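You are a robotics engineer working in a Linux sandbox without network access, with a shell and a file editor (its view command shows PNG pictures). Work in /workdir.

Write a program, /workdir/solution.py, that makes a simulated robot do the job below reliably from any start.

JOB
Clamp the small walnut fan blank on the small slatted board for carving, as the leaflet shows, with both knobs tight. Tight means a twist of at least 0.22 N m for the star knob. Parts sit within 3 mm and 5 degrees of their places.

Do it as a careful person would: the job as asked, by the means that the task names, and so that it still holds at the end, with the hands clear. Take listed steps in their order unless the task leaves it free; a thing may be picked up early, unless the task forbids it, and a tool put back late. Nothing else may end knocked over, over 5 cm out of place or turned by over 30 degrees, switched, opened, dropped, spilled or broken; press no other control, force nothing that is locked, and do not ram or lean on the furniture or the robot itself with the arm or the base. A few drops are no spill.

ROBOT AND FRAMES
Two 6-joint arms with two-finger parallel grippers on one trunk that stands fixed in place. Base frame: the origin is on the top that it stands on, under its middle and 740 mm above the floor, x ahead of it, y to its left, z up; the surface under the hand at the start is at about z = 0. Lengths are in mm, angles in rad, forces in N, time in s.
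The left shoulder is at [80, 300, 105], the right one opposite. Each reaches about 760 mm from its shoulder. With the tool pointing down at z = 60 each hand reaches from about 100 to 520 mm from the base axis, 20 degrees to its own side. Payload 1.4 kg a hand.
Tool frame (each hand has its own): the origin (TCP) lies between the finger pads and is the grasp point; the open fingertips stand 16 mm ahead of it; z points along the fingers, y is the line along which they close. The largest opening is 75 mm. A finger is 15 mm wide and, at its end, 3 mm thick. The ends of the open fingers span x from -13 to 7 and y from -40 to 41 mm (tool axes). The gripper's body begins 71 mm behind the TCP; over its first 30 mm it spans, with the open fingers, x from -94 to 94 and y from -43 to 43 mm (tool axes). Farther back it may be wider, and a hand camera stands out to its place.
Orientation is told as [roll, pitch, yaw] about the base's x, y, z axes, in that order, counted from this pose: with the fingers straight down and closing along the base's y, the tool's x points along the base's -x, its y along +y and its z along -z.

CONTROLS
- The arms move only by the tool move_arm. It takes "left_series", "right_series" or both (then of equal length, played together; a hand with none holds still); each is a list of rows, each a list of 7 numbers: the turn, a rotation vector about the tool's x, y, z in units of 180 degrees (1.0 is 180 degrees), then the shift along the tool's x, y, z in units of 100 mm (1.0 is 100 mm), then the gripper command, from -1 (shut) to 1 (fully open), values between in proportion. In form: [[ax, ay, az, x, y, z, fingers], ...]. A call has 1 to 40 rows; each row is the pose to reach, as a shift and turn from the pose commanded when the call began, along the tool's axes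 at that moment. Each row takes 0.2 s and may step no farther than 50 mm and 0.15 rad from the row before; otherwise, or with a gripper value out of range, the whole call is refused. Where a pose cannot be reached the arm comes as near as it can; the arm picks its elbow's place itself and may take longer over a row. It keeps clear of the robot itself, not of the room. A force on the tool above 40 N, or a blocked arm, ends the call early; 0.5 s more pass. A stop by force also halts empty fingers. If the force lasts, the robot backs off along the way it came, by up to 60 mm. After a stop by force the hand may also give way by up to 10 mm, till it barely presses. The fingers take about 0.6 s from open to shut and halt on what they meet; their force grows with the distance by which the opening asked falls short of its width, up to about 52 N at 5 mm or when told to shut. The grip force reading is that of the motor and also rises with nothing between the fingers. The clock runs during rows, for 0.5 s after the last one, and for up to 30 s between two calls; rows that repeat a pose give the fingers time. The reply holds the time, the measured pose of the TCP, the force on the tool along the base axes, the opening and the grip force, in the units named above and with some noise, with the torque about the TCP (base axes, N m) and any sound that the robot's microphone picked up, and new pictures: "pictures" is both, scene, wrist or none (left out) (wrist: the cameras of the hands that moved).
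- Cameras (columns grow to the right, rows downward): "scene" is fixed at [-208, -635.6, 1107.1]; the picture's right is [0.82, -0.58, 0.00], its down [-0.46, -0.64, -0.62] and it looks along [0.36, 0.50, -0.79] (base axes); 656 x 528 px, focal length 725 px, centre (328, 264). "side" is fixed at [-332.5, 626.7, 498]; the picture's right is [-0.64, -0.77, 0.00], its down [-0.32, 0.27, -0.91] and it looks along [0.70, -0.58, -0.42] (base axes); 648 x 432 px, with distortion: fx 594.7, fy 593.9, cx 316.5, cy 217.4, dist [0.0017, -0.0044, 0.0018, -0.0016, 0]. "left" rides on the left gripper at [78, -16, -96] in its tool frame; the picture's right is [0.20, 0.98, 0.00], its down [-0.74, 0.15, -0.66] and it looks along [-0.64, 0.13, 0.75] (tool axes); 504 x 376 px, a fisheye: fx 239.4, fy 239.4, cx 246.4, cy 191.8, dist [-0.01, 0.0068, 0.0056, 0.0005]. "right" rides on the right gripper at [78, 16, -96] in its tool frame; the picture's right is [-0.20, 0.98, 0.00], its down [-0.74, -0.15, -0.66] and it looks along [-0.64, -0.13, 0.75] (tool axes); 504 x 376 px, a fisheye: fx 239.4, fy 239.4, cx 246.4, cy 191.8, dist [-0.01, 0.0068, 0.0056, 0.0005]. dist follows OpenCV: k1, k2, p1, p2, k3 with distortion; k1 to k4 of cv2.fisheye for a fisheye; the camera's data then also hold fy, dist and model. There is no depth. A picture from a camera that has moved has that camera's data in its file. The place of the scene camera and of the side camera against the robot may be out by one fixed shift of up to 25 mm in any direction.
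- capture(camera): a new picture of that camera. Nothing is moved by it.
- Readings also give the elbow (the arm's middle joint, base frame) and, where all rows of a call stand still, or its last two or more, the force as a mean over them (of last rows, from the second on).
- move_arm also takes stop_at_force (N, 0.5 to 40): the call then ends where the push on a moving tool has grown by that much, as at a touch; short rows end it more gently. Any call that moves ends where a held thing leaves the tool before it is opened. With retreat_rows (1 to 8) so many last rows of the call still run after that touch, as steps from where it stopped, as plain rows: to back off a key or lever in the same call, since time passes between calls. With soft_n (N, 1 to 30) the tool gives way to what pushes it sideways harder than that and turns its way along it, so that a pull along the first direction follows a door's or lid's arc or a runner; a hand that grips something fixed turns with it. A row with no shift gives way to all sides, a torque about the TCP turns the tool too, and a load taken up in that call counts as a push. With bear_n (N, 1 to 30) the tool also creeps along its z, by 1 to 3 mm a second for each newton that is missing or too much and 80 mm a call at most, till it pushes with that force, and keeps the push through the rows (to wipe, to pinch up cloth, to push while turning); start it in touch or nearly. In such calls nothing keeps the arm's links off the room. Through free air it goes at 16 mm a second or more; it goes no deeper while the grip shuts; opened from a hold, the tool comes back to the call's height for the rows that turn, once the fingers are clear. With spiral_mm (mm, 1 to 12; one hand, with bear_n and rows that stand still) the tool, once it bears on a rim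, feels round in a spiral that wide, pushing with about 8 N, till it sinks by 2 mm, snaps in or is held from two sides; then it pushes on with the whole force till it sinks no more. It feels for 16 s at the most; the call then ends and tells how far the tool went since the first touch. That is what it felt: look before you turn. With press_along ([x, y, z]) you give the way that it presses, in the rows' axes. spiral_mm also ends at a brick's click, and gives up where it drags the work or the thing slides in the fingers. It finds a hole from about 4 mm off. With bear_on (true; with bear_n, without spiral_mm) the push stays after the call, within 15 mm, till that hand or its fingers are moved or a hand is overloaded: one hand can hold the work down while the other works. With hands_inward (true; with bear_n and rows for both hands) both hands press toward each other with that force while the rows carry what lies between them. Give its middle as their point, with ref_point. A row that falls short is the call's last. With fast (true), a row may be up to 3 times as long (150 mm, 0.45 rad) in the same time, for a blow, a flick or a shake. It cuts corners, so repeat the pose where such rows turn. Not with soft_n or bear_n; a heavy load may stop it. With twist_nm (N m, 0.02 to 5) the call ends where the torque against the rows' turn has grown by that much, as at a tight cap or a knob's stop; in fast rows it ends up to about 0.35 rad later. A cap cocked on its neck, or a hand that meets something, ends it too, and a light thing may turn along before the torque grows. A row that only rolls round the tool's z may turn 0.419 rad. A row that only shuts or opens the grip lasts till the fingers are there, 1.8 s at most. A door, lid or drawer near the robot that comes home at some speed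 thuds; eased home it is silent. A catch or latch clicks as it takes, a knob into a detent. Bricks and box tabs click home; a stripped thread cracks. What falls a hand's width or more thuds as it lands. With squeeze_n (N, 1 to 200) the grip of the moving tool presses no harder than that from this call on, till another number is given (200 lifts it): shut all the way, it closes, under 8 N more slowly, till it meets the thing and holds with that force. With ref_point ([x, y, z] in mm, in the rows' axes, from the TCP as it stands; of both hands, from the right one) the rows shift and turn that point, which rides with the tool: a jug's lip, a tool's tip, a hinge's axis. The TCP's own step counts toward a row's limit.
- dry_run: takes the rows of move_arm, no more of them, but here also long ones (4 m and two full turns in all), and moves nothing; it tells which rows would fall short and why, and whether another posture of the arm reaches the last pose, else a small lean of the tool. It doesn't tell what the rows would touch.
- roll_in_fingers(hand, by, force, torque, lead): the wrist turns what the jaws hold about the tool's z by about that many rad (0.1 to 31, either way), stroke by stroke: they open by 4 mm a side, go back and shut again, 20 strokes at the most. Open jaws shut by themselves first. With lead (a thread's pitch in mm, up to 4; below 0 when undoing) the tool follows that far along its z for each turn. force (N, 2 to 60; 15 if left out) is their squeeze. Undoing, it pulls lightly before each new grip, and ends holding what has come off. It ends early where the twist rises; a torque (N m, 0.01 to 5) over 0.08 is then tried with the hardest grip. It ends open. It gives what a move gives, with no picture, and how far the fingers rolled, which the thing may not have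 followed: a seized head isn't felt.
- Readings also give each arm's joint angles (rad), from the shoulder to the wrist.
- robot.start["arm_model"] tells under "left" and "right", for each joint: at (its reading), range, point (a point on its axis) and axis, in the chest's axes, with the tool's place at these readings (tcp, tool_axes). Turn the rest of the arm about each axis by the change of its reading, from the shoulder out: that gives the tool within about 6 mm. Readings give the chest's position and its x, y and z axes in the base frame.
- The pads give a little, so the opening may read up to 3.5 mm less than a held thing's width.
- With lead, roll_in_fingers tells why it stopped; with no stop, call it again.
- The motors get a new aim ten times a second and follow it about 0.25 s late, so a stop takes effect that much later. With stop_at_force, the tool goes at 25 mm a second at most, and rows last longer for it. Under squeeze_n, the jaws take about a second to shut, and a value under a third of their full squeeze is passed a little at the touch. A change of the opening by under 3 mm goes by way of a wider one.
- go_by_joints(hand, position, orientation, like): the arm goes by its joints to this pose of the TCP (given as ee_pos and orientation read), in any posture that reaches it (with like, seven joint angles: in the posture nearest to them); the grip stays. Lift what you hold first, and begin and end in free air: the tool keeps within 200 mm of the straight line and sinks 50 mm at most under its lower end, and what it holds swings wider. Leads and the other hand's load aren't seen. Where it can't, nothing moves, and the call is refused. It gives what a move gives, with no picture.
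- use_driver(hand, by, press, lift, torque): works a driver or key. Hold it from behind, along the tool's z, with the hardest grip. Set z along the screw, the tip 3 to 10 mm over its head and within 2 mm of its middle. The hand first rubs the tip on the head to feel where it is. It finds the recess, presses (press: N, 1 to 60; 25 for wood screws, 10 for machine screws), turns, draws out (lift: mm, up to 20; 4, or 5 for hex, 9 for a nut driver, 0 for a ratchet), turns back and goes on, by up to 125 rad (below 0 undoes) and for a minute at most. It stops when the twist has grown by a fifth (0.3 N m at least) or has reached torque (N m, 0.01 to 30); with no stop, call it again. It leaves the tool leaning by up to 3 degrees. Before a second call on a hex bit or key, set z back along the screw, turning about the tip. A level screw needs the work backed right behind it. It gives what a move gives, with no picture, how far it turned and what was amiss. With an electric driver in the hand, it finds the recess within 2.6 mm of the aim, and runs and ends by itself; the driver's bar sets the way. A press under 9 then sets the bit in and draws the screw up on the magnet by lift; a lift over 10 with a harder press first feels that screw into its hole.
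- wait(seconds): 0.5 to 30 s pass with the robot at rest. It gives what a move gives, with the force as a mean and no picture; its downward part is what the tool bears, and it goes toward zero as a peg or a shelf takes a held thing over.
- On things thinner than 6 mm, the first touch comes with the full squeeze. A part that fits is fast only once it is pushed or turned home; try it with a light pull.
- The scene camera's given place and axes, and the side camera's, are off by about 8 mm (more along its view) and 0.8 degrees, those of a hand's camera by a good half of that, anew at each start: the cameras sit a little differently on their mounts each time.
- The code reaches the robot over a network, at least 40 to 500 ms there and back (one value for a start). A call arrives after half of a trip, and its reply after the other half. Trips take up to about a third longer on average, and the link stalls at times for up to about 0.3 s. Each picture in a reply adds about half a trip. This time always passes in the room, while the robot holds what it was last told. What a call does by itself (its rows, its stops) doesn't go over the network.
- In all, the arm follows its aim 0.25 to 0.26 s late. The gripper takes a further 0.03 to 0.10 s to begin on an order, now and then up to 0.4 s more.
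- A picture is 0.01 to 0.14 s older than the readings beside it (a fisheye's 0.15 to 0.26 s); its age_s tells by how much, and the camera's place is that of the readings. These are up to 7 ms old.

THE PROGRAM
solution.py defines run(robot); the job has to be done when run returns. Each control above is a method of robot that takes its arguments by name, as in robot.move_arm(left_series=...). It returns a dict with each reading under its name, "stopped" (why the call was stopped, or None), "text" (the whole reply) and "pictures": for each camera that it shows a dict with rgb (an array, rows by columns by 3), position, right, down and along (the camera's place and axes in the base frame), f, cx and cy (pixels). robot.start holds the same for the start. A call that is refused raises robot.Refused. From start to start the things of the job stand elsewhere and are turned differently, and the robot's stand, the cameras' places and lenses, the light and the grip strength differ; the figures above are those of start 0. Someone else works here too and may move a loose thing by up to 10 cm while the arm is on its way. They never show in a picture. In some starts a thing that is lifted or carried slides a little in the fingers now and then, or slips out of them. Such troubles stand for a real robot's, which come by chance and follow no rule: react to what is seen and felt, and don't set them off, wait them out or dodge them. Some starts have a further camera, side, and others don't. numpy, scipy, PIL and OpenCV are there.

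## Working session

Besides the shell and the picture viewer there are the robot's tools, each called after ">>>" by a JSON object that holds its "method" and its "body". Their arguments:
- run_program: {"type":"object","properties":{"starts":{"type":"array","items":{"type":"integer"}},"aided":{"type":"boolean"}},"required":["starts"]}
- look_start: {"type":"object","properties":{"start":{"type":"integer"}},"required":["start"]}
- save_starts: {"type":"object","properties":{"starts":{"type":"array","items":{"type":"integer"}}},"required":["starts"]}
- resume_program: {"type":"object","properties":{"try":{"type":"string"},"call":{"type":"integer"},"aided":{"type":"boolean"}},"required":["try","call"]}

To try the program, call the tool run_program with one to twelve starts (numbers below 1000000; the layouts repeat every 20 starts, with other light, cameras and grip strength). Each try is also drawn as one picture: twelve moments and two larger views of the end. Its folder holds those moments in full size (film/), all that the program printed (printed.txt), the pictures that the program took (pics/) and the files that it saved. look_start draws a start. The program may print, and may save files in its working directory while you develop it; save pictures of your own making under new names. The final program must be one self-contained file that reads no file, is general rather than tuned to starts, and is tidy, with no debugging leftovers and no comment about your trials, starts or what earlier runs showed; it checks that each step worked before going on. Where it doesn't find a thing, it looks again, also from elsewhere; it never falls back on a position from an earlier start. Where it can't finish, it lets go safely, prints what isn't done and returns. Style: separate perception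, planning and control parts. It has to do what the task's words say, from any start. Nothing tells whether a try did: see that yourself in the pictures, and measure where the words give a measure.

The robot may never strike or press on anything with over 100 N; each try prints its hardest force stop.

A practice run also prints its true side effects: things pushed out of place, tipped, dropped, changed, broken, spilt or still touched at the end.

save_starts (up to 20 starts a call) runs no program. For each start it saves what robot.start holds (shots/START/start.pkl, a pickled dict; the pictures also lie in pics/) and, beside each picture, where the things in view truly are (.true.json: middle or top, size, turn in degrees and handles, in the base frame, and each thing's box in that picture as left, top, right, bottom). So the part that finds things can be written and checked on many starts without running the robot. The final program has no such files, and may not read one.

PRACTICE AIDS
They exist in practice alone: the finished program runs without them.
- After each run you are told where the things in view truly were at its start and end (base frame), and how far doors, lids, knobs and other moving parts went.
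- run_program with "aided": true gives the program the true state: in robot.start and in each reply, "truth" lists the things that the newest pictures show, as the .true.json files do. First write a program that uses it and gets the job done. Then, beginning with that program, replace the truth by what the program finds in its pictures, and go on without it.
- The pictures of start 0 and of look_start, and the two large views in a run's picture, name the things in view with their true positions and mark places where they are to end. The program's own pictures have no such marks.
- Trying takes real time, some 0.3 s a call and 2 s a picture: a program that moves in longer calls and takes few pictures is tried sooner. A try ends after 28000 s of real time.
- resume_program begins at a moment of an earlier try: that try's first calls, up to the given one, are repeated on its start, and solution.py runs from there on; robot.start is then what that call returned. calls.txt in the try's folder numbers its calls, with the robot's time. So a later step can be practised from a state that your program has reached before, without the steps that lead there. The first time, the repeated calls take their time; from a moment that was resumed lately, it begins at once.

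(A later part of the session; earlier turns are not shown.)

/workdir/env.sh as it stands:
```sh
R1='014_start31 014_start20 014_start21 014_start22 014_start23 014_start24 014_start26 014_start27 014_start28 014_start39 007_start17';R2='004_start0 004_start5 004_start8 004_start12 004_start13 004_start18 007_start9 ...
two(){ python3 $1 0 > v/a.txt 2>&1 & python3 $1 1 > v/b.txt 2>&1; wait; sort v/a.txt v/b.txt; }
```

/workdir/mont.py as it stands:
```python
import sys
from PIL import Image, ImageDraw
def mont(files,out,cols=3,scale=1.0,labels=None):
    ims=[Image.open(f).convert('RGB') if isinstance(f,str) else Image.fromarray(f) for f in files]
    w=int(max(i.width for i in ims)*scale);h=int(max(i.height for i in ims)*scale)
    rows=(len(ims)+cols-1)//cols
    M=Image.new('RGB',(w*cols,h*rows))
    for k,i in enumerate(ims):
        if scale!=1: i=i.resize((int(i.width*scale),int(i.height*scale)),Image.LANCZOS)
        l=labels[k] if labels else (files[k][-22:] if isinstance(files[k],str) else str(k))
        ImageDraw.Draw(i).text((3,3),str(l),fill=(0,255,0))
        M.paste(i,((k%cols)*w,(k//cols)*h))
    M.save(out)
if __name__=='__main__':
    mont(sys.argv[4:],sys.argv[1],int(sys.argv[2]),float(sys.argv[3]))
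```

View /workdir/runs/030_start513/film.png

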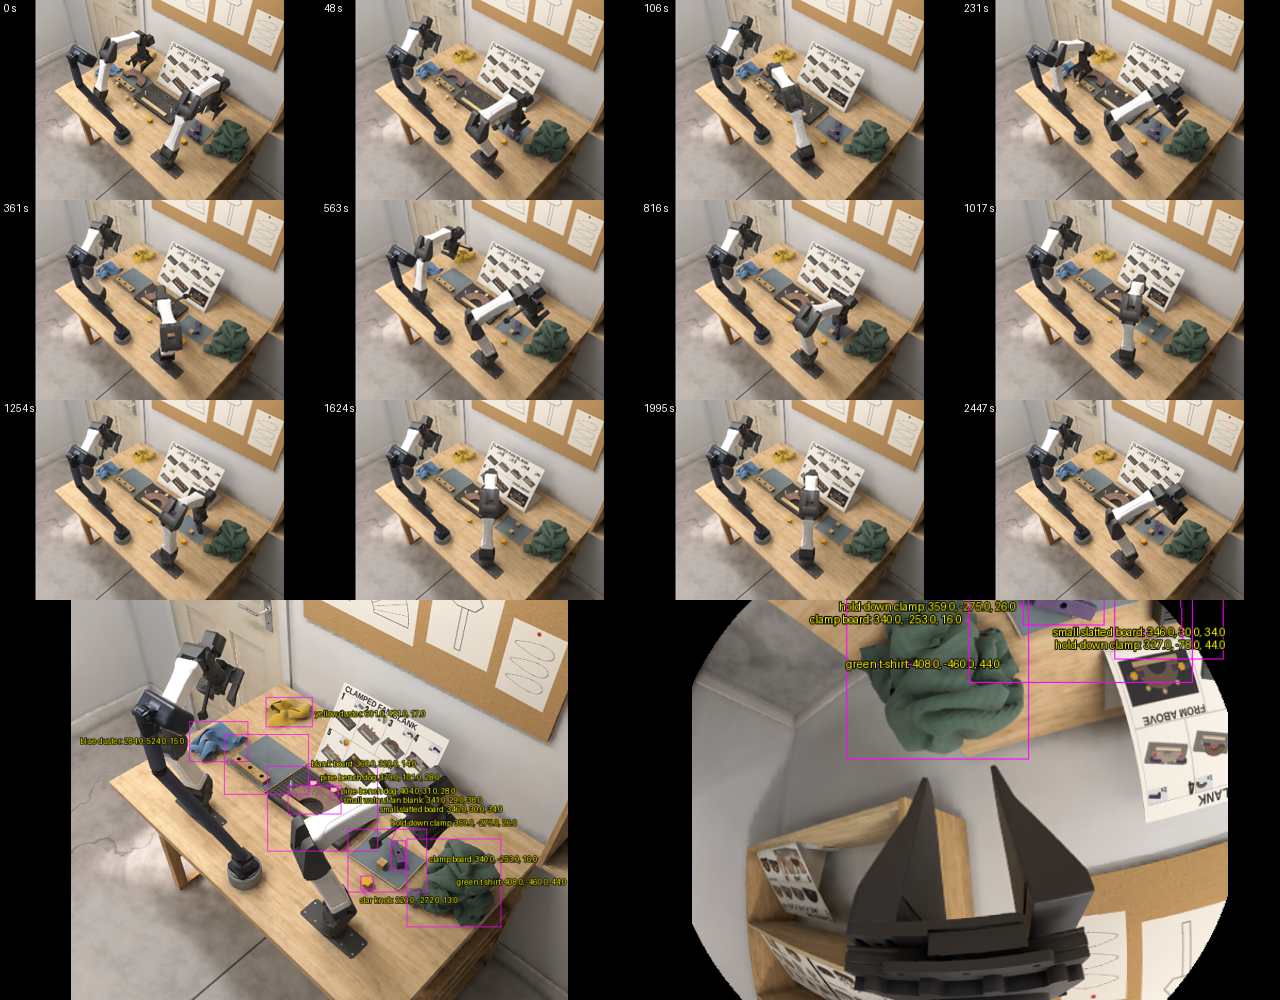

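```bash
cd /workdir && cat src/i_survey.py; sed -n 215,397p src/e_finding.py
```

```text
from h_control import *

# =============================================================================
# The job: looking round
# =============================================================================

# Joint angles of the left arm; the right arm mirrors them.
SURVEY = np.array([[0.5, 0.2, 1.25, 1.5, 0, 0], [-0.1, 0.24, 1.26, 1.5, 0, 0], [-0.7, 0.27, 1.28, 1.5, 0, 0],
                   [-1.0, 0.1, 1.52, 1.5, 0, 0], [-0.7, -0.3, 1.92, 1.5, 0, 0], [0.1, -0.3, 1.92, 1.5, 0, 0],
                   [0.9, -0.3, 1.92, 1.5, 0, 0]])
# What is added to them in turn, so that each sweep looks from other places than the one before.
SURVEY_SHIFTS = np.array([[0, 0, 0, 0, 0, 0], [0.25, -0.1, 0, 0, 0, -0.4], [0.15, -0.05, 0, 0, 0, 0.5]])
OUTSKIRTS = [np.array([x, y * side, 20]) for x, y in ((120, 120), (150, 520), (480, 480), (500, 150)) for side in (1, -1)]


@dataclass(eq=False)
class Part:
    """pose is None while its whereabouts are unknown; place numbers its place once it is fitted."""
    kind: Kind
    pose: np.ndarray = None
    place: int = None
    tight: bool = False
    failed_picks: tuple = ()

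    @property
    def centre(self):
        return self.kind.middle(self.pose)


class Workshop:
    """The robot's arms, and what they have found out about the bench."""

    def __init__(self, robot):
        self.calibration = Calibration({hand: read_joints(robot.start, hand) for hand in HANDS})
        self.arms = {hand: Arm(robot, self.calibration.arms[hand]) for hand in HANDS}
        self.trails = {hand: [] for hand in HANDS}
        self.sweeps = {hand: itertools.cycle(mirrored(SURVEY + SURVEY_SHIFTS[:, None], hand)) for hand in HANDS}
        self.bench_colours = dict.fromkeys(HANDS)
        self.fixtures = [(ROBOT_STANDS, np.eye(4))]
        self.cloth = 0.0
        self.parts = [Part(kind) for kind in (FAN, DOG, CLAMP, KNOB) for _ in kind.places]
        self.surveyed = False

    @property
    def board(self):
        return self.calibration.board

    def things(self, without=None):
        return [(part.kind.shape, part.pose) for part in self.parts if part.pose is not None and part is not without]

    def missing(self, kind):
        return [part for part in self.parts if part.kind is kind and part.pose is None]

    def terrain(self, without=None):
        return Terrain(self.fixtures + [(BOARD, self.board)] + self.things(without), self.cloth)

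    def travel(self, arm, goal, terrain, opening=None, load=np.zeros((0, 3))):
        plan = partial(plan_route, arm.model, terrain, opening or arm.opening, load)
        start, trail = inverse(arm.hand, arm.aim), self.trails[arm.hand]
        route = plan(start, goal)
        if route is None:
            route = plan_detour(plan, start, goal, [mirrored(PARK, arm.hand), *trail[-6:]])
        if route is None:
            raise Mishap(f"no free way for the {arm.hand} arm")
        trail.append(start)
        arm.follow(route, opening)

    def park(self, arm):
        if np.abs(arm.joints - mirrored(PARK, arm.hand)).max() > 0.1:
            self.travel(arm, mirrored(PARK, arm.hand), self.terrain())

    def use(self, hand):
        """One arm, with the other out of its way."""
        idle = self.arms[OTHER_HAND[hand]]
        self.park(idle)
        idle.aim_known = False
        return self.arms[hand]

    def look(self, arm):
        view = self.calibration.place(arm.photograph(self.bench_colours[arm.hand]))
        view.pose = arm.trim @ view.pose
        return view

    def anchor(self, arm, view):
        """Corrects a view, and the arm in its present posture, by the board; tells whether that was seen."""
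        sighting = (sight_board(view, self.board, (1.5, 0.004), self.things(), (5, 3, 2, 2))
                    or sight_board(view, self.board, (6, 0.03), self.things(), (14, 10, 7, 5, 3, 2, 2)))
        if sighting is None:
            return False
        seen = view.pose @ sighting.board
        if np.abs(apply(seen, BOARD.vertices) - apply(self.board, BOARD.vertices))[:, :2].max() > 5:
            self.calibration.board = flat_pose(*seen[:2, 3], yaw_of(seen))
            self.follow_board()
        pose = self.board @ inv(sighting.board)
        arm.trim, view.pose = pose @ inv(view.pose) @ arm.trim, pose
        return True

    def follow_board(self):
        for part in self.parts:
            if part.place is not None:
                part.pose = self.board @ part.kind.places[part.place]

    def look_round(self, point, count, distances=(220, 260, 320)):
        """Yields the arm and its view from each of several sides of a point."""
        terrain = self.terrain()
        terrain.heights = terrain.heights.clip(CLAMP.tallest if self.missing(CLAMP) else DOG.tallest + TRAY_TOP)
        for hand in sorted(HANDS, key=lambda hand: abs(np.linalg.norm((point - ARM_BASE[hand])[:2]) - 280)):
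            if viewpoints := plan_viewpoints(self.arms[hand].model, terrain, point, distances, count):
                arm = self.use(hand)
                arm.rise_clear(terrain)
                for joints in sorted(viewpoints, key=lambda q: q[5]):
                    self.travel(arm, joints, terrain, FULL_OPENING)
                    yield arm, self.look(arm)
                return

    def board_views(self, point, distances=(200, 240, 300)):
        """Views of a point over the board, each corrected by the board."""
        views = [view for arm, view in self.look_round(point, 3, distances) if self.anchor(arm, view)]
        if not views:
            self.surveyed = False
            raise Mishap("the slatted board is not where it was")
        return views

    def sweep(self, arm):
        views = []
        for joints in next(self.sweeps[arm.hand]):
            arm.follow(np.linspace(inverse(arm.hand, arm.aim), joints, 12), FULL_OPENING)
            views.append(self.look(arm))
        arm.follow(np.linspace(inverse(arm.hand, arm.aim), mirrored(PARK, arm.hand), 12))
        return views

    def calibrate(self):
        views = []
        for arm in self.arms.values():
            arm.follow(np.linspace(arm.joints - [0, 0.12, 0, 0.05, 0, 0], mirrored(PARK, arm.hand), 12), FULL_OPENING)
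        for hand, arm in self.arms.items():
            own = self.sweep(arm)
            self.bench_colours[hand] = bench_colour([view.picture for view in own])
            for view in own:
                view.bench = self.bench_colours[hand]
            self.calibration.measure_mount(own)
            views += own
        if not find_board(self.calibration, [self.calibration.place(view) for view in views]):
            raise Mishap("the slatted board is not in sight")
        leaflet = find_leaflet([self.calibration.place(view) for view in views], [(BOARD, self.board)])
        over_board = np.linalg.norm(Terrain.GRID - self.board[:2, 3], axis=-1) < 220
        terrain = Terrain(self.fixtures + leaflet, np.where(over_board, 80, 150))
        for hand, arm in self.arms.items():
            known = [s.view.joints for s in self.calibration.sightings if s.view.hand == hand]
            viewpoints = plan_viewpoints(arm.model, terrain, apply(self.board, EZ * BOARD_TOP), (240, 290, 340, 400), 5, known)
            for joints in sorted(viewpoints, key=lambda q: q[5]):
                self.travel(arm, joints, terrain)
                views.append(self.look(arm))
                if sighting := sight_board(views[-1], align_board(views[-1], self.board), (10, 0.04)):
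                    self.calibration.sightings.append(sighting)
                    self.calibration.solve((30, 10))
            self.travel(arm, mirrored(PARK, hand), terrain)
        self.calibration.solve()
        return [self.calibration.place(view) for view in views]

    def survey(self):
        self.fixtures = self.fixtures[:1]
        views = self.calibrate()
        self.follow_board()
        self.fixtures += find_leaflet(views, [(BOARD, self.board)])
        self.cloth = find_cloth(views, self.fixtures)
        self.fixtures += find_trays(views, self.fixtures + [(BOARD, self.board)])
        for kind in filter(self.missing, (FAN, CLAMP, KNOB, DOG)):
            self.note_finds(self.missing(kind), views)
        self.surveyed = True

    def note_finds(self, missing, views, centre=None, doubted=()):
        """Gives missing parts of one kind the poses that the views show clearly, and returns the unclear fits."""
        kind = missing[0].kind
        fits = find_parts(kind, views, self.terrain(), [*self.things(), *doubted], len(missing), centre)
        poses = [fit.pose for fit in fits if convincing(kind, fit)][:len(missing)]
        if centre is not None:
            poses.sort(key=lambda pose: np.linalg.norm(kind.middle(pose) - centre))
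        for part, pose in zip(missing, poses):
            part.pose = pose
        return [fit for fit in fits if not convincing(kind, fit)]

    def places_to_look(self, kind, last, doubted):
        """Yields where a part was last, where one may have been glimpsed, and then the rest of the bench."""
        if last is not None:
            yield kind.middle(last)
        for arm in self.arms.values():
            self.park(arm)
        views = [view for arm in self.arms.values() for view in self.sweep(arm)]
        known = [*self.things(), *doubted]
        yield from (kind.middle(fit.pose) for fit in find_parts(kind, views, self.terrain(), known, 3)[:3])
        yield from likely_points(kind, views, self.terrain(), known)[:3]
        yield from OUTSKIRTS

    def search(self, part):
        """Finds a part anew. If it shows nowhere clearly, the best of the unclear finds has to do.

        What has eluded the fingers time after time may be no part at all, and is passed over for once.
        """
        kind, last, part.pose = part.kind, part.pose, None
        doubted = [(kind.shape, last)] if last is not None and len(part.failed_picks) == 3 else []
        visited, unclear = [], []

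        def look_at(point, may_go_on):
            if all(np.linalg.norm((point - other)[:2]) > 25 for other in visited):
                visited.append(point)
                views = [view for _, view in self.look_round(np.r_[point[:2], 20], 4)]
                fits = self.note_finds(sorted(self.missing(kind), key=lambda other: other is not part), views, point, doubted)
                unclear.extend(fit for fit in fits if fit.evidence > 0.27)
                if part.pose is None and fits and may_go_on:
                    look_at(kind.middle(fits[0].pose), False)

        for point in self.places_to_look(kind, last, doubted):
            look_at(point, True)
            if part.pose is not None:
                break
        else:
            if not doubted and not unclear:
                raise Mishap(f"a {kind.name} is nowhere to be seen")
            part.pose = last if doubted else max(unclear, key=lambda fit: fit.evidence).pose
        if last is None or np.linalg.norm(part.centre - kind.middle(last)) > 6:
            part.failed_picks = ()
    return (total / (weights + 0.1)).astype(np.float32)


def likely_points(kind, views, ground, others, cell=4.0):
    """Points where the middle of such a part may be, besides the known others; the likeliest come first."""
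    grid, found = bench_grid(cell), []
    for z in (16, 30, 44):
        if kind is DOG:
            evidence = roundness_map(views, z, 13.5, cell) * (ground.height(grid, 6) < z - 8)
        else:
            coloured = plan_view(views, [kind.material], z, cell, others).clip(0)
            spot, around = (cv2.GaussianBlur(coloured, (0, 0), k * kind.shape.radius / cell) for k in (0.33, 1.2))
            evidence = spot - 1.5 * around
        peaks = (evidence == cv2.dilate(evidence, np.ones((7, 7)))) & (evidence > 0.07)
        found += [(value, np.r_[point, z]) for value, point in zip(evidence[peaks], grid[peaks])]
    points = []
    for _, point in sorted(found, key=lambda pair: -pair[0]):
        if vacant(point, others) and all(np.linalg.norm((point - other)[:2]) > 22 for other in points):
            points.append(point)
    return points


def match_shifts(view, cues, shape, pose, shifts, others=()):
    """How well the shape's outline matches the view after each shift; cues are its grain and material."""
    line, _ = visible_trace(view, shape, pose, others, masked=False)
    line = line[line.outline | (line.edges[:, 15] == PAINTED)]
    line = line[::len(line.pixels) // 40 + 1]
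    middle = apply(pose, shape.centre)
    pixels = line.pixels + (view.project(middle + shifts) - view.project(middle))[:, None]
    x, y = line.normals.T
    on, inside = sample(cues, pixels), sample(cues, pixels - 2.5 * line.normals)
    return (np.sqrt((on[..., 0] * (x * x - y * y) + on[..., 1] * 2 * x * y).clip(0)) * inside[..., 2]).sum(1) / max(len(x), 1)


def refine_part(kind, pose, views, others, spread=(4, 4, 3, 0.08, 0.08, 0.2), reaches=(5, 4, 3, 2, 2)):
    return fit_shape(kind.shape, pose, views, near(pose, spread, frame(None, kind.middle(pose))), reaches, others)


def cue_image(view, kind, masked=True):
    cues = np.dstack([cv2.GaussianBlur(view.grain, (0, 0), 1.0), likeness(view.colour, np.float32(MATERIALS[kind.material]))])
    return cues * view.free[..., None] if masked else cues


def foot_levels(kind, point, ground):
    """The heights at which the lowest point of a part near a point may be; a dog may stand in a hole."""
    around = np.vstack([circle(radius, 8, point[:2]) for radius in (4, 0.7 * kind.shape.radius)])
    heights = np.unique(ground.height(around).round())
    levels = heights[np.diff(heights, prepend=-9) > 2]
    return np.r_[levels, levels[-1] - DOG_PEG] if kind is DOG and levels[-1] > DOG_PEG else levels


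def settled(kind, pose, ground):
    """The nearest pose in which the part rests squarely on a level; the pose itself if none is near."""
    rests = unit(np.vstack([kind.spins[:, :3, :3] @ down for down in (*kind.downs, -EZ)]))
    down = -pose[2, :3]
    rest = rests[np.argmax(rests @ down)]
    if angle_between(rest, down) > 4 / kind.shape.radius:
        return pose
    R = pose[:3, :3] @ Rotation.align_vectors([down], [rest])[0].as_matrix()
    middle = kind.middle(pose)
    square = frame(R, middle - R @ kind.shape.centre)
    gap = min(foot_levels(kind, middle, ground) - apply(square, kind.shape.vertices)[:, 2].min(), key=abs)
    return shifted(square, EZ * gap) if abs(gap) < 4 else pose


def best_fit_near(kind, point, views, ground, others):
    """The best fit of a part near a point, out of all the ways in which it may lie there."""
    views = best_views(views, point, 4)
    if not views:
        return None
    span = np.arange(-15, 15.1, 2.5)
    shifts = np.array(list(itertools.product(span, span, foot_levels(kind, point, ground))))
    cues = [cue_image(view, kind) for view in views[:3]]
    guesses = []
    for down in (*kind.downs, *kind.leanings):
        ranked = []
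        for pose in frame(None, [*point[:2], 0]) @ kind.headings(down, 24):
            scores = sum(match_shifts(view, cue, kind.shape, pose, shifts) for view, cue in zip(views, cues))
            ranked.append((scores.max(), shifted(pose, shifts[scores.argmax()])))
        guesses += sorted(ranked, key=lambda pair: -pair[0])[:3]
    guesses.sort(key=lambda pair: -pair[0])
    return max((refine_part(kind, pose, views, others) for score, pose in guesses[:6] if score >= 0.75 * guesses[0][0]),
               key=lambda fit: fit.quality)


def identify(kind, point, views, ground, others):
    """Like best_fit_near, with a second search round the first fit where that lies far from the point."""
    fit = best_fit_near(kind, point, views, ground, others)
    if fit is None or np.linalg.norm((kind.middle(fit.pose) - point)[:2]) < 11:
        return fit
    second = best_fit_near(kind, kind.middle(fit.pose), views, ground, others)
    return second if second and second.quality > fit.quality else fit


def find_fan(views, ground, others):
    rough, score = max((find_flat(views, ["walnut"], z + FAN_HEIGHT, lambda x, y: (y > 0) & (abs(np.hypot(x, y) - 72) < 28), 100)
                        for z in (0, BOARD_TOP)), key=lambda pair: pair[1])
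    views = best_views(views, apply(rough, FAN.shape.centre), 4)
    if score < 0.15 or not views:
        return None
    levels = np.unique((ground.height(apply(rough, FAN.shape.vertices)) / 3).round() * 3)
    return max((refine_part(FAN, shifted(rough, EZ * z), views, others, (8, 8, 5, 0.05, 0.05, 0.1), (12, 8, 5, 3, 2, 2))
                for z in levels), key=lambda fit: fit.quality)


def convincing(kind, fit):
    return fit.evidence > (0.37 if kind is DOG else 0.42)


def overlaps(kind, pose, things):
    skin = apply(pose, kind.shape.edges[:, :3] - 2 * kind.shape.edges[:, 12:15])
    return any((shape.distance(apply(inv(other), skin)) < 0).mean() > 0.1 for shape, other in things)


def supported(kind, pose, ground):
    """Whether the part rests on what is beneath it, neither floating nor sunk into it."""
    points = kind.shape.edges[:, :3]
    if kind is DOG and pose[2, 2] > 0.98 and ground.height(circle(13, 8, pose[:2, 3])).min() > DOG_PEG:
        return pose[2, 3] - ground.height(pose[:3, 3]) > -DOG_PEG - 4
    gaps = apply(pose, points)[:, 2] - ground.height(apply(pose, points))
    return np.percentile(gaps, 10) > -4 and ground.headroom(pose[None], points, (4,))[0, 0] < 6


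def find_parts(kind, views, ground, others, count, centre=None):
    """Fits that may show some of count parts of a kind, besides the known others; the best come first."""
    if kind is FAN:
        fits = [find_fan(views, ground, others)]
    else:
        points = [point for point in likely_points(kind, views, ground, others)
                  if centre is None or np.linalg.norm((point - centre)[:2]) < 180][:count + 4]
        if centre is not None and all(np.linalg.norm((point - centre)[:2]) > 12 for point in points):
            points.append(centre)
        fits = [identify(kind, point, views, ground, others) for point in points]
    found, taken = [], list(others)
    for fit in sorted((fit for fit in fits if fit and fit.quality > 0.42), key=lambda fit: -fit.evidence):
        if supported(kind, fit.pose, ground) and not overlaps(kind, fit.pose, taken):
            found.append(replace(fit, pose=settled(kind, fit.pose, ground)))
            taken.append((kind.shape, fit.pose))
    return found


def in_place(kind, pose, place, rise=0.0):
    """Whether a measured pose is well within the job's tolerance of a place, or of one up to rise above it."""
    offset = inv(place) @ pose
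    shift = kind.middle(offset) - kind.shape.centre
    shift[2] -= np.clip(shift[2], 0, rise)
    if kind.folds > 1:
        return np.linalg.norm(shift) < 4 and angle_between(offset[:3, 2], EZ) < np.radians(9)
    return np.linalg.norm(shift) < 2.8 and np.linalg.norm(rotvec(offset)) < np.radians(3.5)


SLIDE_EVIDENCE = {DOG: 0.3, FAN: 0.15, CLAMP: 0.24, KNOB: 0.15}


def slid_poses(kind, view, held, fingers):
    """The likeliest poses of a part that may have slid and turned between the pads."""
    cues, guesses = cue_image(view, kind, masked=False), []
    shifts = np.array(list(itertools.product(np.arange(-12, 12.1), [0], [-2, 0, 2]))) @ view.tool[:3, :3].T
    for slide, turn in itertools.product(range(-5, 16, 5), np.radians(range(-24, 25, 6))):
        pose = view.tool @ frame(rot(EY * turn), EZ * slide) @ held
        scores = match_shifts(view, cues, kind.shape, pose, shifts, fingers)
        guesses.append((scores.max() - 0.1 * abs(turn), shifted(pose, shifts[scores.argmax()])))
    return [pose for _, pose in sorted(guesses, key=lambda pair: -pair[0])[:5]]


def find_in_hand(kind, view, held, suspicion):
    """The fit of a part that was gripped in the pose `held`, and whether it has clearly slid since.

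    The greater the suspicion, the less evidence it takes; with none, no slide is looked for.
    """
    pieces = [piece for side in (1, -1) for piece in finger_pieces(side, view.opening + 4)]
    fingers = [(Shape().add_solids(*pieces), view.tool)]

    def refine(pose, turning):
        prior = near(pose, (2, 0.7, 2, 0.015, turning, 0.02), view.tool)
        return fit_shape(kind.shape, pose, [view], prior, others=fingers, slack=0.01, masked=False)

    kept = refine(view.tool @ held, 0.02)
    if suspicion:
        slid = max((refine(pose, 0.05) for pose in slid_poses(kind, view, held, fingers)), key=lambda fit: fit.rough_quality)
        if (slid.rough_quality - kept.rough_quality) * suspicion > SLIDE_EVIDENCE[kind]:
            return slid, True
    return kept, False
```

```bash
cd /workdir && P=runs/030_start513/pics; python3 mont.py v/m.png 3 0.9 $P/237_right.png $P/245_right.png $P/259_right.png $P/264_right.png $P/267_right.png $P/273_right.png $P/276_right.png $P/280_right.png $P/283_right.png
```

```text
(no output)
```

View /workdir/v/m.png

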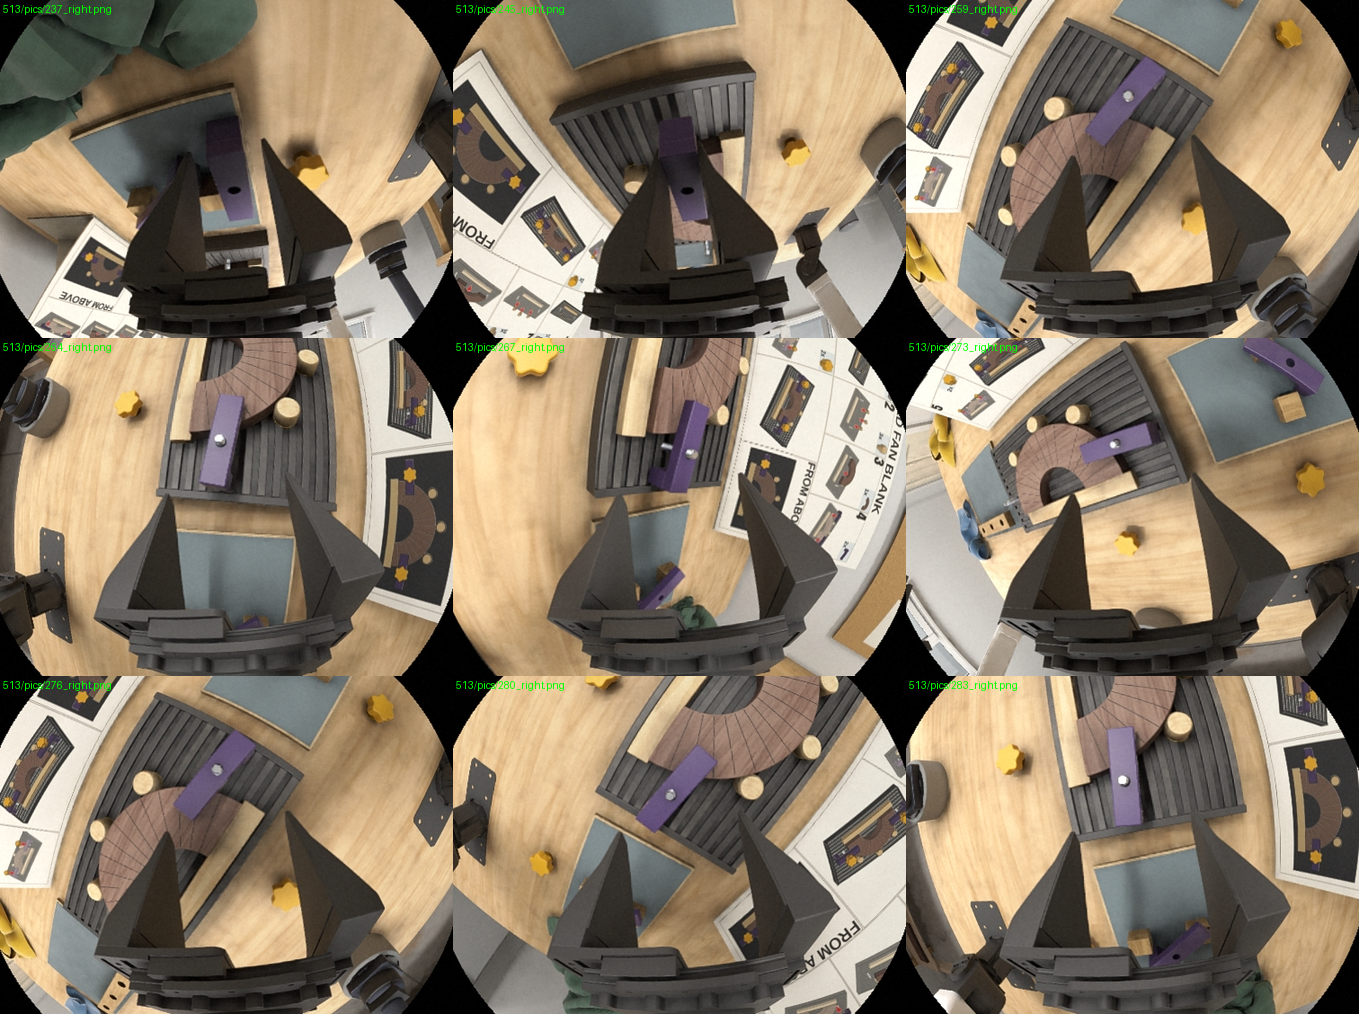

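```bash
cd /workdir && . ./env.sh && cat t40.py; cat exp/ws.py; cat exp/vis.py | head -40; sed -n 1,75p src/f_routes.py; grep -n "class Terrain" -A50 src/*.py | head -80
```

```text
import sys;sys.path.insert(0,'exp')
from picws import *
w,V,S=picload(sys.argv[1])
print(w.board[:2,3],np.degrees(yaw_of(w.board)),[(p[:2,3],np.degrees(yaw_of(p)).round()) for s,p in w.fixtures])
for kind in (FAN,CLAMP,KNOB,DOG):
    fits=find_parts(kind,S,w.terrain(),w.things(),len(kind.places))
    print(kind.name,['e%.2f q%.2f %s'%(f.evidence,f.quality,ps(kind,f.pose)) for f in fits])
    for part,f in zip(w.missing(kind),[f for f in fits if convincing(kind,f)]):part.pose=f.pose
Image.fromarray(hmap(w.terrain())).resize((1520,780)).save('v/m.png')
"load(run) -> workshop rebuilt from a run's log (calibration cached), all views, survey views, true parts at the start"
from fake import *
import types,re
cv2.setNumThreads(1)
def load(run,fresh=False):
    path='/workdir/runs/'+run;st,V=logviews(path);s=int(run.split('start')[1]);f=f'/workdir/v/ws_{run}.pkl'
    w=Workshop(types.SimpleNamespace(start=st));C=w.calibration
    sw=[v for h in HANDS for v in [v for v in V if v.hand==h][:len(SURVEY) if int(run[:3])>13 else 7]]
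    if run.startswith('004'):S=sw+[v for h in HANDS for v in [v for v in V if v.hand==h][7:22:3]]
    elif os.path.exists(path+'/dbg.txt') and (m:=re.search(r'(\d+) t\d+ SURVEY',open(path+'/dbg.txt').read())):S=[v for v in V if v.i<=int(m[1])]
    else:S=V[:24]
    if fresh or not os.path.exists(f):
        for h in HANDS:C.measure_mount([v for v in sw if v.hand==h])
        find_board(C,[C.place(v) for v in sw])
        for v in S:
            if v not in sw and (g:=sight_board(C.place(v),align_board(v,C.board),(10,.04))):C.sightings.append(g);C.solve((30,10))
        C.solve();[C.place(v) for v in S]
        fx=find_leaflet(S,[(BOARD,C.board)])+find_trays(S,[(BOARD,C.board)])
        pickle.dump(([a.values for a in C.arms.values()],C.board,[([LEAFLET,*TRAYS].index(a),b) for a,b in fx]),open(f,'wb'))
    vals,C.board,fx=pickle.load(open(f,'rb'));w.fixtures+=[([LEAFLET,*TRAYS][a],b) for a,b in fx]
    for a,x in zip(C.arms.values(),vals):a.values=x
    for v in V:C.place(v)
    return w,V,S,[(KINDS[t['name']],t) for t in truthlist(s%20) if t['name'] in KINDS]
def hmap(t,marks=()):
    im=cv2.applyColorMap((255*np.sqrt(t.heights.clip(0,200)/200)).astype(np.uint8),cv2.COLORMAP_TURBO)[...,::-1].copy()
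    for p in marks:cv2.circle(im,tuple(int(c) for c in t._cells(np.array(p))[::-1]),3,(255,255,255),-1)
    return np.ascontiguousarray(im[::-1,::-1])
RUNS=['004_start0','004_start5','004_start8','004_start12','004_start13','004_start18','007_start17','007_start9','012_start0','012_start5','012_start9','012_start18']
import sys,pickle;sys.path[:0]=['/workdir/src','/workdir']
from c_vision import *
from mont import mont
np.set_printoptions(precision=2,suppress=True,linewidth=170)
def overlay(view,items,z=3,half=None,centre=None,gamma=.75):
    im=cv2.resize((255*(view.picture['rgb']/255)**gamma).astype(np.uint8),None,fx=z,fy=z,interpolation=cv2.INTER_CUBIC)
    for shape,pose in items:
        t=trace(view,shape,pose)
        for p,o in zip(t.pixels,t.outline):
            if abs(p).max()<2000:cv2.circle(im,tuple((((p+.5)*z-.5)*16).astype(int)),10 if z>=2 else 4,(255,0,0) if o else (0,255,0),-1,cv2.LINE_8,4)
    if half:
        c=view.project(apply(items[0][1],items[0][0].centre)) if centre is None else np.array(centre)
        c=np.clip(c,half,[504-half,376-half]);x,y=(c*z).astype(int);h=int(half*z);im=im[y-h:y+h,x-h:x+h]
    return np.ascontiguousarray(im)
def logviews(path):
    L=pickle.load(open(path+'/log.pkl','rb'));out=[];last={};lag={h:0 for h in HANDS}
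    for i,(n,k,o) in enumerate(L):
        if 'left_ee_pos' in o:
            m=o
            for h in HANDS:
                s=-SIDE[h]*o[h+'_joint angles'][0]
                if h in last: lag[h]=np.clip(lag[h]+(s-last[h])/.002,-1,1)
                last[h]=s
        if n=='capture' and k['camera'] in HANDS:
            h=k['camera'];v=View(h,o['pictures'][h],inverse(h,tool_pose(m[h+'_ee_pos'],m[h+'_orientation'])),lag[h],m[h+'_gripper_width'],None);v.truth=o.get('truth');v.i=i;v.m=m;out.append(v)
    for h in HANDS:
        P=[v.picture for v in out if v.hand==h][:7]
        if P:b=bench_colour(P)
        for v in out:
            if v.hand==h:v.bench=b
    return L[0][2],out
from e_finding import *

# =============================================================================
# Planning: free room, routes through it and places to look from
# =============================================================================

# Joint angles of the left arm while the other one works; the right arm mirrors them.
PARK = np.array([0.4, -0.3, 1.5, 1.4, 0, 0])
# Balls that cover the shut left hand: the centre in the tool's frame, the radius, and the way it goes as the hand opens.
HAND_BALLS = np.array([(x, y * side, z, radius, way * side) for side in (1, -1) for x, y, z, radius, way in
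                       ((-4, 0, -1, 10, 1), (-4, 5, -33, 13, 1), (-6, 16, -64, 13, 1), (-14, 19, -75, 24, 0), (-81, 19, -58, 43, 0))]
                      + [(85, -19, -104, 17, 0), (-35, 0, -175, 27, 0)])
# Points on the motor that stands out ahead of the wrist, in the wrist's frame.
WRIST_MOTOR = np.array([(x, y, z) for x in (-96, -36) for y, z in circle(29, 12, (0, WRIST_LINK))])


def mirrored(joints, hand):
    return joints * np.array([SIDE[hand], 1, 1, 1, SIDE[hand], SIDE[hand]])


@cache
def gripper_points(hand, opening):
    camera = Solid(box(-14, 14, -16, 16, -25, 5))
    blades, roots = ([finger_pieces(side, opening)[k] for side in (1, -1) for k in ks] for ks in ((0,), (1, 2)))
    return np.vstack([Solid(piece).skin(5) for piece in blades] + [Solid(piece).skin(12) for piece in roots]
                     + [Solid(piece).skin(22) for piece in palm_pieces()] + [apply(CAMERA_MOUNT[hand], camera.skin(12))])


def joint_room(q):
    """How far joint angles are from their limits and from a stretched elbow; negative if unreachable."""
    room = np.minimum(q - JOINT_LOW - [0, 0, 0.4, 0, 0, 0], JOINT_HIGH - q).min(-1)
    return np.nan_to_num(room, nan=-1.0)


def body_room(hand, q, opening):
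    """For each of several postures, the gap between the hand and the rest of the robot."""
    frames = link_frames(hand, q)
    shoulder, elbow, wrist = (link[:, None, :3, 3] for link in frames[1:4])
    balls = (HAND_BALLS[:, :3] + np.reshape(opening, (-1, 1, 1)) / 2 * HAND_BALLS[:, 4:] * EY) * [1, SIDE[hand], 1]
    balls = balls @ frames[-1][:, :3, :3].transpose(0, 2, 1) + frames[-1][:, None, :3, 3]
    balls = np.concatenate([balls, wrist, frames[3][:, None, :3] @ [*WRIST_MOTOR.mean(0), 1]], axis=1)
    other = OTHER_HAND[hand]
    parked = [link[:3, 3] for link in link_frames(other, mirrored(PARK, other))]
    mast_foot = np.array([5, 0, 50])
    rods = [(mast_foot * EX, mast_foot, 50), (mast_foot, np.array([-150, 0, 600]), 30), (shoulder, elbow, 39),
            (ARM_BASE[hand] - 155 * EZ, shoulder, 49), (ARM_BASE[other] - 155 * EZ, parked[1], 49),
            (parked[1], parked[2], 60), (parked[5], parked[6], 100),
            *[(base - [0, 70, 60], base + [0, 70, -60], 46) for base in ARM_BASE.values()]]
    gaps = []
    for start, end, radius in rods:
        rod = end - start
        along = np.sum((balls - start) * rod, axis=-1, keepdims=True) / np.sum(rod ** 2, axis=-1, keepdims=True)
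        gaps.append(np.linalg.norm(balls - start - along.clip(0, 1) * rod, axis=-1) - radius)
    return np.min(gaps - np.r_[HAND_BALLS[:, 3], 63, 58], axis=(0, 2))


def arm_room(arm, terrain, q, opening):
    """Like body_room, but no more than the wrist's gap to what stands on the bench."""
    return np.minimum(body_room(arm.hand, q, opening), terrain.headroom(arm.wrist(q), WRIST_MOTOR, (24,))[0] - 12)


def eased(count):
    """Fractions of a move, one a row, that start and end gently."""
    speeds = np.minimum(np.minimum(np.arange(1, count + 1), np.arange(count, 0, -1)), 3)
    return np.cumsum(speeds) / speeds.sum()


def arched_route(start, goal, lift, unfold):
    """Joint angles from start to goal, raised by lift in between, and how far each is from the nearer end."""
    ends = np.array([start, goal])
    raised = ends - [0, 1, 0, 0, 0, 0] * np.minimum(lift, ends[:, 1:2] + 0.9).clip(0)
    raised[:, 2] -= (lift - (ends - raised)[:, 1]) * 0.7
    if unfold:
        raised[:, 1:3] += np.outer(np.minimum(raised[:, 2] - PARK[2], lift + 0.1).clip(0), [0.6, -1])
    corners = np.array([start, *raised, goal])
src/e_finding.py:18:class Terrain:
src/e_finding.py-19-    """A height map of all that stands on the bench."""
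src/e_finding.py-20-
src/e_finding.py-21-    CELL = 2.0
src/e_finding.py-22-    GRID = bench_grid(CELL)
src/e_finding.py-23-
src/e_finding.py-24-    def __init__(self, things=(), heights=0.0):
src/e_finding.py-25-        self.heights = np.full(self.GRID.shape[:2], heights, np.float32)
src/e_finding.py-26-        self._widened = {}
src/e_finding.py-27-        for shape, pose in things:
src/e_finding.py-28-            for solid in shape.solids:
src/e_finding.py-29-                self._add(solid, pose)
src/e_finding.py-30-
src/e_finding.py-31-    def _cells(self, points):
src/e_finding.py-32-        cells = np.rint((points[..., :2] - BENCH_LOW) / self.CELL).astype(int)
src/e_finding.py-33-        return np.clip(cells[..., 0], 0, len(self.GRID) - 1), np.clip(cells[..., 1], 0, self.GRID.shape[1] - 1)
src/e_finding.py-34-
src/e_finding.py-35-    def _add(self, solid, pose):
src/e_finding.py-36-        area = tuple(slice(cells.min(), cells.max() + 1) for cells in self._cells(apply(pose, solid.vertices)))
src/e_finding.py-37-        planes = solid.planes @ inv(pose)
src/e_finding.py-38-        slope = np.where(np.abs(planes[:, 2]) < 1e-6, 1e-6, planes[:, 2])
src/e_finding.py-39-        levels = -(self.GRID[area] @ planes[:, :2].T + planes[:, 3]) / slope
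src/e_finding.py-40-        top, bottom = levels[..., slope > 0].min(-1), levels[..., slope < 0].max(-1)
src/e_finding.py-41-        self.heights[area] = np.maximum(self.heights[area], np.where(top >= bottom, top, 0))
src/e_finding.py-42-
src/e_finding.py-43-    def height(self, points, margin=0):
src/e_finding.py-44-        """The greatest height within a sideways margin of each point."""
src/e_finding.py-45-        if margin not in self._widened:
src/e_finding.py-46-            span = np.arange(-int(margin / self.CELL), int(margin / self.CELL) + 1) * self.CELL
src/e_finding.py-47-            disc = np.hypot(span, span[:, None]) <= margin + self.CELL / 4
src/e_finding.py-48-            self._widened[margin] = cv2.dilate(self.heights, disc.astype(np.uint8))
src/e_finding.py-49-        return self._widened[margin][self._cells(np.asarray(points))]
src/e_finding.py-50-
src/e_finding.py-51-    def headroom(self, poses, points, margins):
src/e_finding.py-52-        """For each margin and pose, the least height of the points above what is beneath them."""
src/e_finding.py-53-        placed = np.float32(points) @ np.float32(poses[:, :3, :3]).transpose(0, 2, 1) + np.float32(poses[:, None, :3, 3])
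src/e_finding.py-54-        return np.array([(placed[..., 2] - self.height(placed, margin)).min(1) for margin in margins])
src/e_finding.py-55-
src/e_finding.py-56-
src/e_finding.py-57-def plan_view(views, materials, z, cell, known=()):
src/e_finding.py-58-    """A map of one level, from -1 to 1 by whether it shows the material, and 0 where unseen."""
src/e_finding.py-59-    grid = bench_grid(cell)
src/e_finding.py-60-    points = np.dstack([grid, np.full(grid.shape[:2], z)])
src/e_finding.py-61-    total, weights = np.zeros((2, *grid.shape[:2]))
src/e_finding.py-62-    for view in views:
src/e_finding.py-63-        steepness = unit(view.eye - points)[..., 2] ** 4
src/e_finding.py-64-        free = view.free_of(known)
src/e_finding.py-65-        both = sample(np.dstack([(2 * view.material(*materials) - 1) * free, free]), view.project(points))
src/e_finding.py-66-        total += steepness * both[..., 0]
src/e_finding.py-67-        weights += steepness * both[..., 1]
src/e_finding.py-68-    return (total / (weights + 0.05)).astype(np.float32)
```

```bash
cd /workdir && sed -n 150,285p src/b_models.py
```

```text
        sight = unit(eye - self.edges[:, :3])
        one, other = (sight * self.edges[:, 6:9]).sum(1), (sight * self.edges[:, 9:12]).sum(1)
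        outline = one * other < 0
        inner = (np.minimum(one, other) > 0.2) & (self.edges[:, 15] != SMOOTH)
        index = np.flatnonzero(outline | inner)
        index = index[~self.hides(eye, self.edges[index, :3] + 0.3 * self.edges[index, 12:15]
                                  + 0.3 * sight[index], -0.05)]
        return self.edges[index], outline[index]


# The board's frame: x along the fence, y from the fence toward the bushes, z from the bench.
BOARD_TOP, FENCE_TOP, STUD_TOP = 27.0, 39.1, 68.5
FENCE_FACE = -55.2
FAN_CENTRE = np.array([0.0, -54.5])
BUSHES = [FAN_CENTRE + 112.9 * np.array([np.sin(a), np.cos(a)]) for a in np.radians([0, -38, 38])]
STUDS = [np.array([-113.2, -23.1]), np.array([113.2, -23.1])]


def board_shape():
    shape = Shape().add_body(box(-160, 160, -88.4, 88.4, 0, BOARD_TOP), "board", 10)
    shape.edges = shape.edges[shape.edges[:, 2] > BOARD_TOP - 1]
    shape.edges[:, 15] = SMOOTH
    shape.add_body(box(-105.1, 105.1, FENCE_FACE - 21.8, FENCE_FACE, BOARD_TOP, FENCE_TOP), "wood", 5)
    for bush in BUSHES:
        shape.add_disc([*bush, BOARD_TOP + 0.7], 12.6, dark=False).add_disc([*bush, BOARD_TOP + 0.7], 7.0)
    for middle in np.arange(-77, 78, 14):
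        groove = at_height(rectangle(-148, 148, middle - 3.3, middle + 3.3), BOARD_TOP - 0.2)
        shape.add_border(groove[[1, 0]], EZ, 25, GROOVE).add_border(groove[[3, 2]], EZ, 25, GROOVE)
    return shape.add_solids(*[prism(circle(4.5, 8, stud), BOARD_TOP, STUD_TOP) for stud in STUDS])


DOG_PEG, DOG_LENGTH = 18.0, 38.0


def dog_shape():
    """Its frame lies at the peg's end, with z toward the head."""
    shape = Shape().add_body(turned([(5.4, 0), (6.75, 2), (6.75, DOG_PEG + 1)]), "wood", 2.5)
    return shape.add_body(turned([(12, DOG_PEG + 0.2), (12, DOG_LENGTH - 2.2), (10.8, DOG_LENGTH)]), "wood", 2.5)


CLAMP_HEIGHT, CLAMP_BAR = 33.7, 11.4


def clamp_shape():
    """Its frame lies under the hole at the level of the heel's sole, with x toward the toe."""
    back, front, toe, half, under = -35.7, -20.3, 45.7, 10.75, CLAMP_HEIGHT - CLAMP_BAR
    side = [(back, 0), (front, 0), (front, under), (toe, under), (toe, CLAMP_HEIGHT), (back, CLAMP_HEIGHT)]
    rings = np.array([[(x, y, z) for x, z in side] for y in (half, -half)], float)
    pieces = [box(back, toe, -half, half, under, CLAMP_HEIGHT), box(back, front, -half, half, 0, under + 1)]
    shape = Shape().add_body(rings, "purple", 4, pieces)
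    return shape.add_disc([0, 0, CLAMP_HEIGHT], 4.3).add_disc([0, 0, under], 4.3, up=-1)


KNOB_HUB, KNOB_HEIGHT = 12.8, 26.2


def knob_shape():
    """Its frame lies in the mouth of the thread, with z toward the star and x through a lobe."""
    star, bevel = 16.45 + 1.83 * np.cos(np.arange(48) * np.pi / 4), 1.15
    rings = turned([(star - bevel, KNOB_HUB), (star, KNOB_HUB + bevel),
                    (star, KNOB_HEIGHT - bevel), (star - bevel, KNOB_HEIGHT)], 48)
    spokes = [rings[:, (np.arange(48) - k + 2) % 24 <= 4] for k in (0, 8, 16)]
    shape = Shape().add_body(rings, "amber", 3, spokes + [rings[:, 4::8]])
    return shape.add_body(turned([(9.1, 0), (9.1, KNOB_HUB + 1)]), "amber", 2.5).add_disc([0, 0, 0], 4, up=-1)


FAN_INNER, FAN_OUTER, FAN_HEIGHT = 44.0, 100.0, 21.7


def fan_shape():
    """Its frame lies on the underside at the centre of the arcs, with y toward their middle."""
    inner, outer, top, angles = FAN_INNER, FAN_OUTER, FAN_HEIGHT, np.linspace(0, np.pi, 49)
    arc = np.c_[np.cos(angles), np.sin(angles)]
    pieces = [prism(np.vstack([arc[k:k + 9:2] * outer, arc[[k, k + 8]] * (inner + 1.6)]), 0, top)
              for k in range(0, 48, 8)]
    return Shape().add_body(prism(np.vstack([arc * outer, arc[::-2] * inner]), 0, top), "walnut", 5, pieces)


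TRAY_TOP = 9.0


def tray_shape(half_x, half_y, *blocks):
    felt = at_height(rectangle(3 - half_x, half_x - 3, 3 - half_y, half_y - 3), TRAY_TOP)
    shape = Shape().add_border(felt[[0, 3, 2, 1, 0]], EZ, 10)
    for block in blocks:
        shape.add_body(block, "wood", 6)
    return shape.add_solids(box(-half_x, half_x, -half_y, half_y, 0, TRAY_TOP - 1))


def leaflet_shape():
    """Its frame lies in the middle of its front foot, with y toward its back."""
    side = [(0, 0), (193, 0), (135, 265)]
    return Shape().add_body(np.array([[(x, y, z) for y, z in side] for x in (-210, 210)], float), "paper", 10)


FULL_OPENING = 75.0


def finger_pieces(side, opening):
    """A finger in the tool's frame: the tapering blade and the broad root."""
    sections = [(-4, 3, 16.5), (-20, 7, 0), (-40, 16, -20), (-60, 23, -33), (-93, 27, -42), (-93, 28, -60)]
    rings = np.array([at_height(rectangle(back, 7, 0, thick), z) for back, thick, z in sections])
    rings[..., 1] = side * (rings[..., 1] + opening / 2)
    return [rings[:2], rings[1:4], rings[3:]]


def finger_outline():
    """The edges of the open fingers that the hand's camera sees against the room."""
    front = np.c_[np.full(7, 6.5), [3.0, 4.0, 5.5, 6.7, 9.3, 13.65, 17.75], [14, 8, 0, -8, -16, -26, -36]]
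    tip = np.array([[5, 0.7, 17.35], [5, 1.5, 17.35]])
    back = np.c_[[-27, -20.8, -13.5, -6], np.zeros(4), [-14, -4, 6, 14]]
    shape = Shape().add_solids(palm_pieces()[1])
    for side, (path, spacing) in itertools.product((1, -1), ((front, 1.5), (tip, 0.25), (back, 1.5))):
        shape.add_border(((path + EY * FULL_OPENING / 2) * [1, side, 1])[::side], unit([1, 0, -1]), spacing)
    return shape


def palm_pieces():
    return [box(-95, 9, -44, 44, -82, -56), prism(circle(30, 8, (-44, 0)), -195, -80)]


CAMERA_MOUNT = {"left": frame(rot([-0.59962, -0.48808, 1.30386]), (78.3, -16.1, -96.0)),
                "right": frame(rot([-0.51495, -0.63255, 1.69009]), (78.3, 16.1, -96.0))}
BOARD = board_shape()
LEAFLET = leaflet_shape()
TRAYS = (tray_shape(110, 100, box(-85, 85, -88, -54, TRAY_TOP, 28)),
         tray_shape(95, 70, box(-6, 20, 22, 48, TRAY_TOP, 31), box(-6, 20, -48, -22, TRAY_TOP, 31)))


@dataclass(eq=False)
class Kind:
    """One kind of loose part.

    folds counts the turns about its z that look alike, downs are the directions in its frame
    on which it can rest, and places are its poses on the board when the job is done. Coming
    down, it first meets the board's fittings at entry above its place. In each pair of
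```

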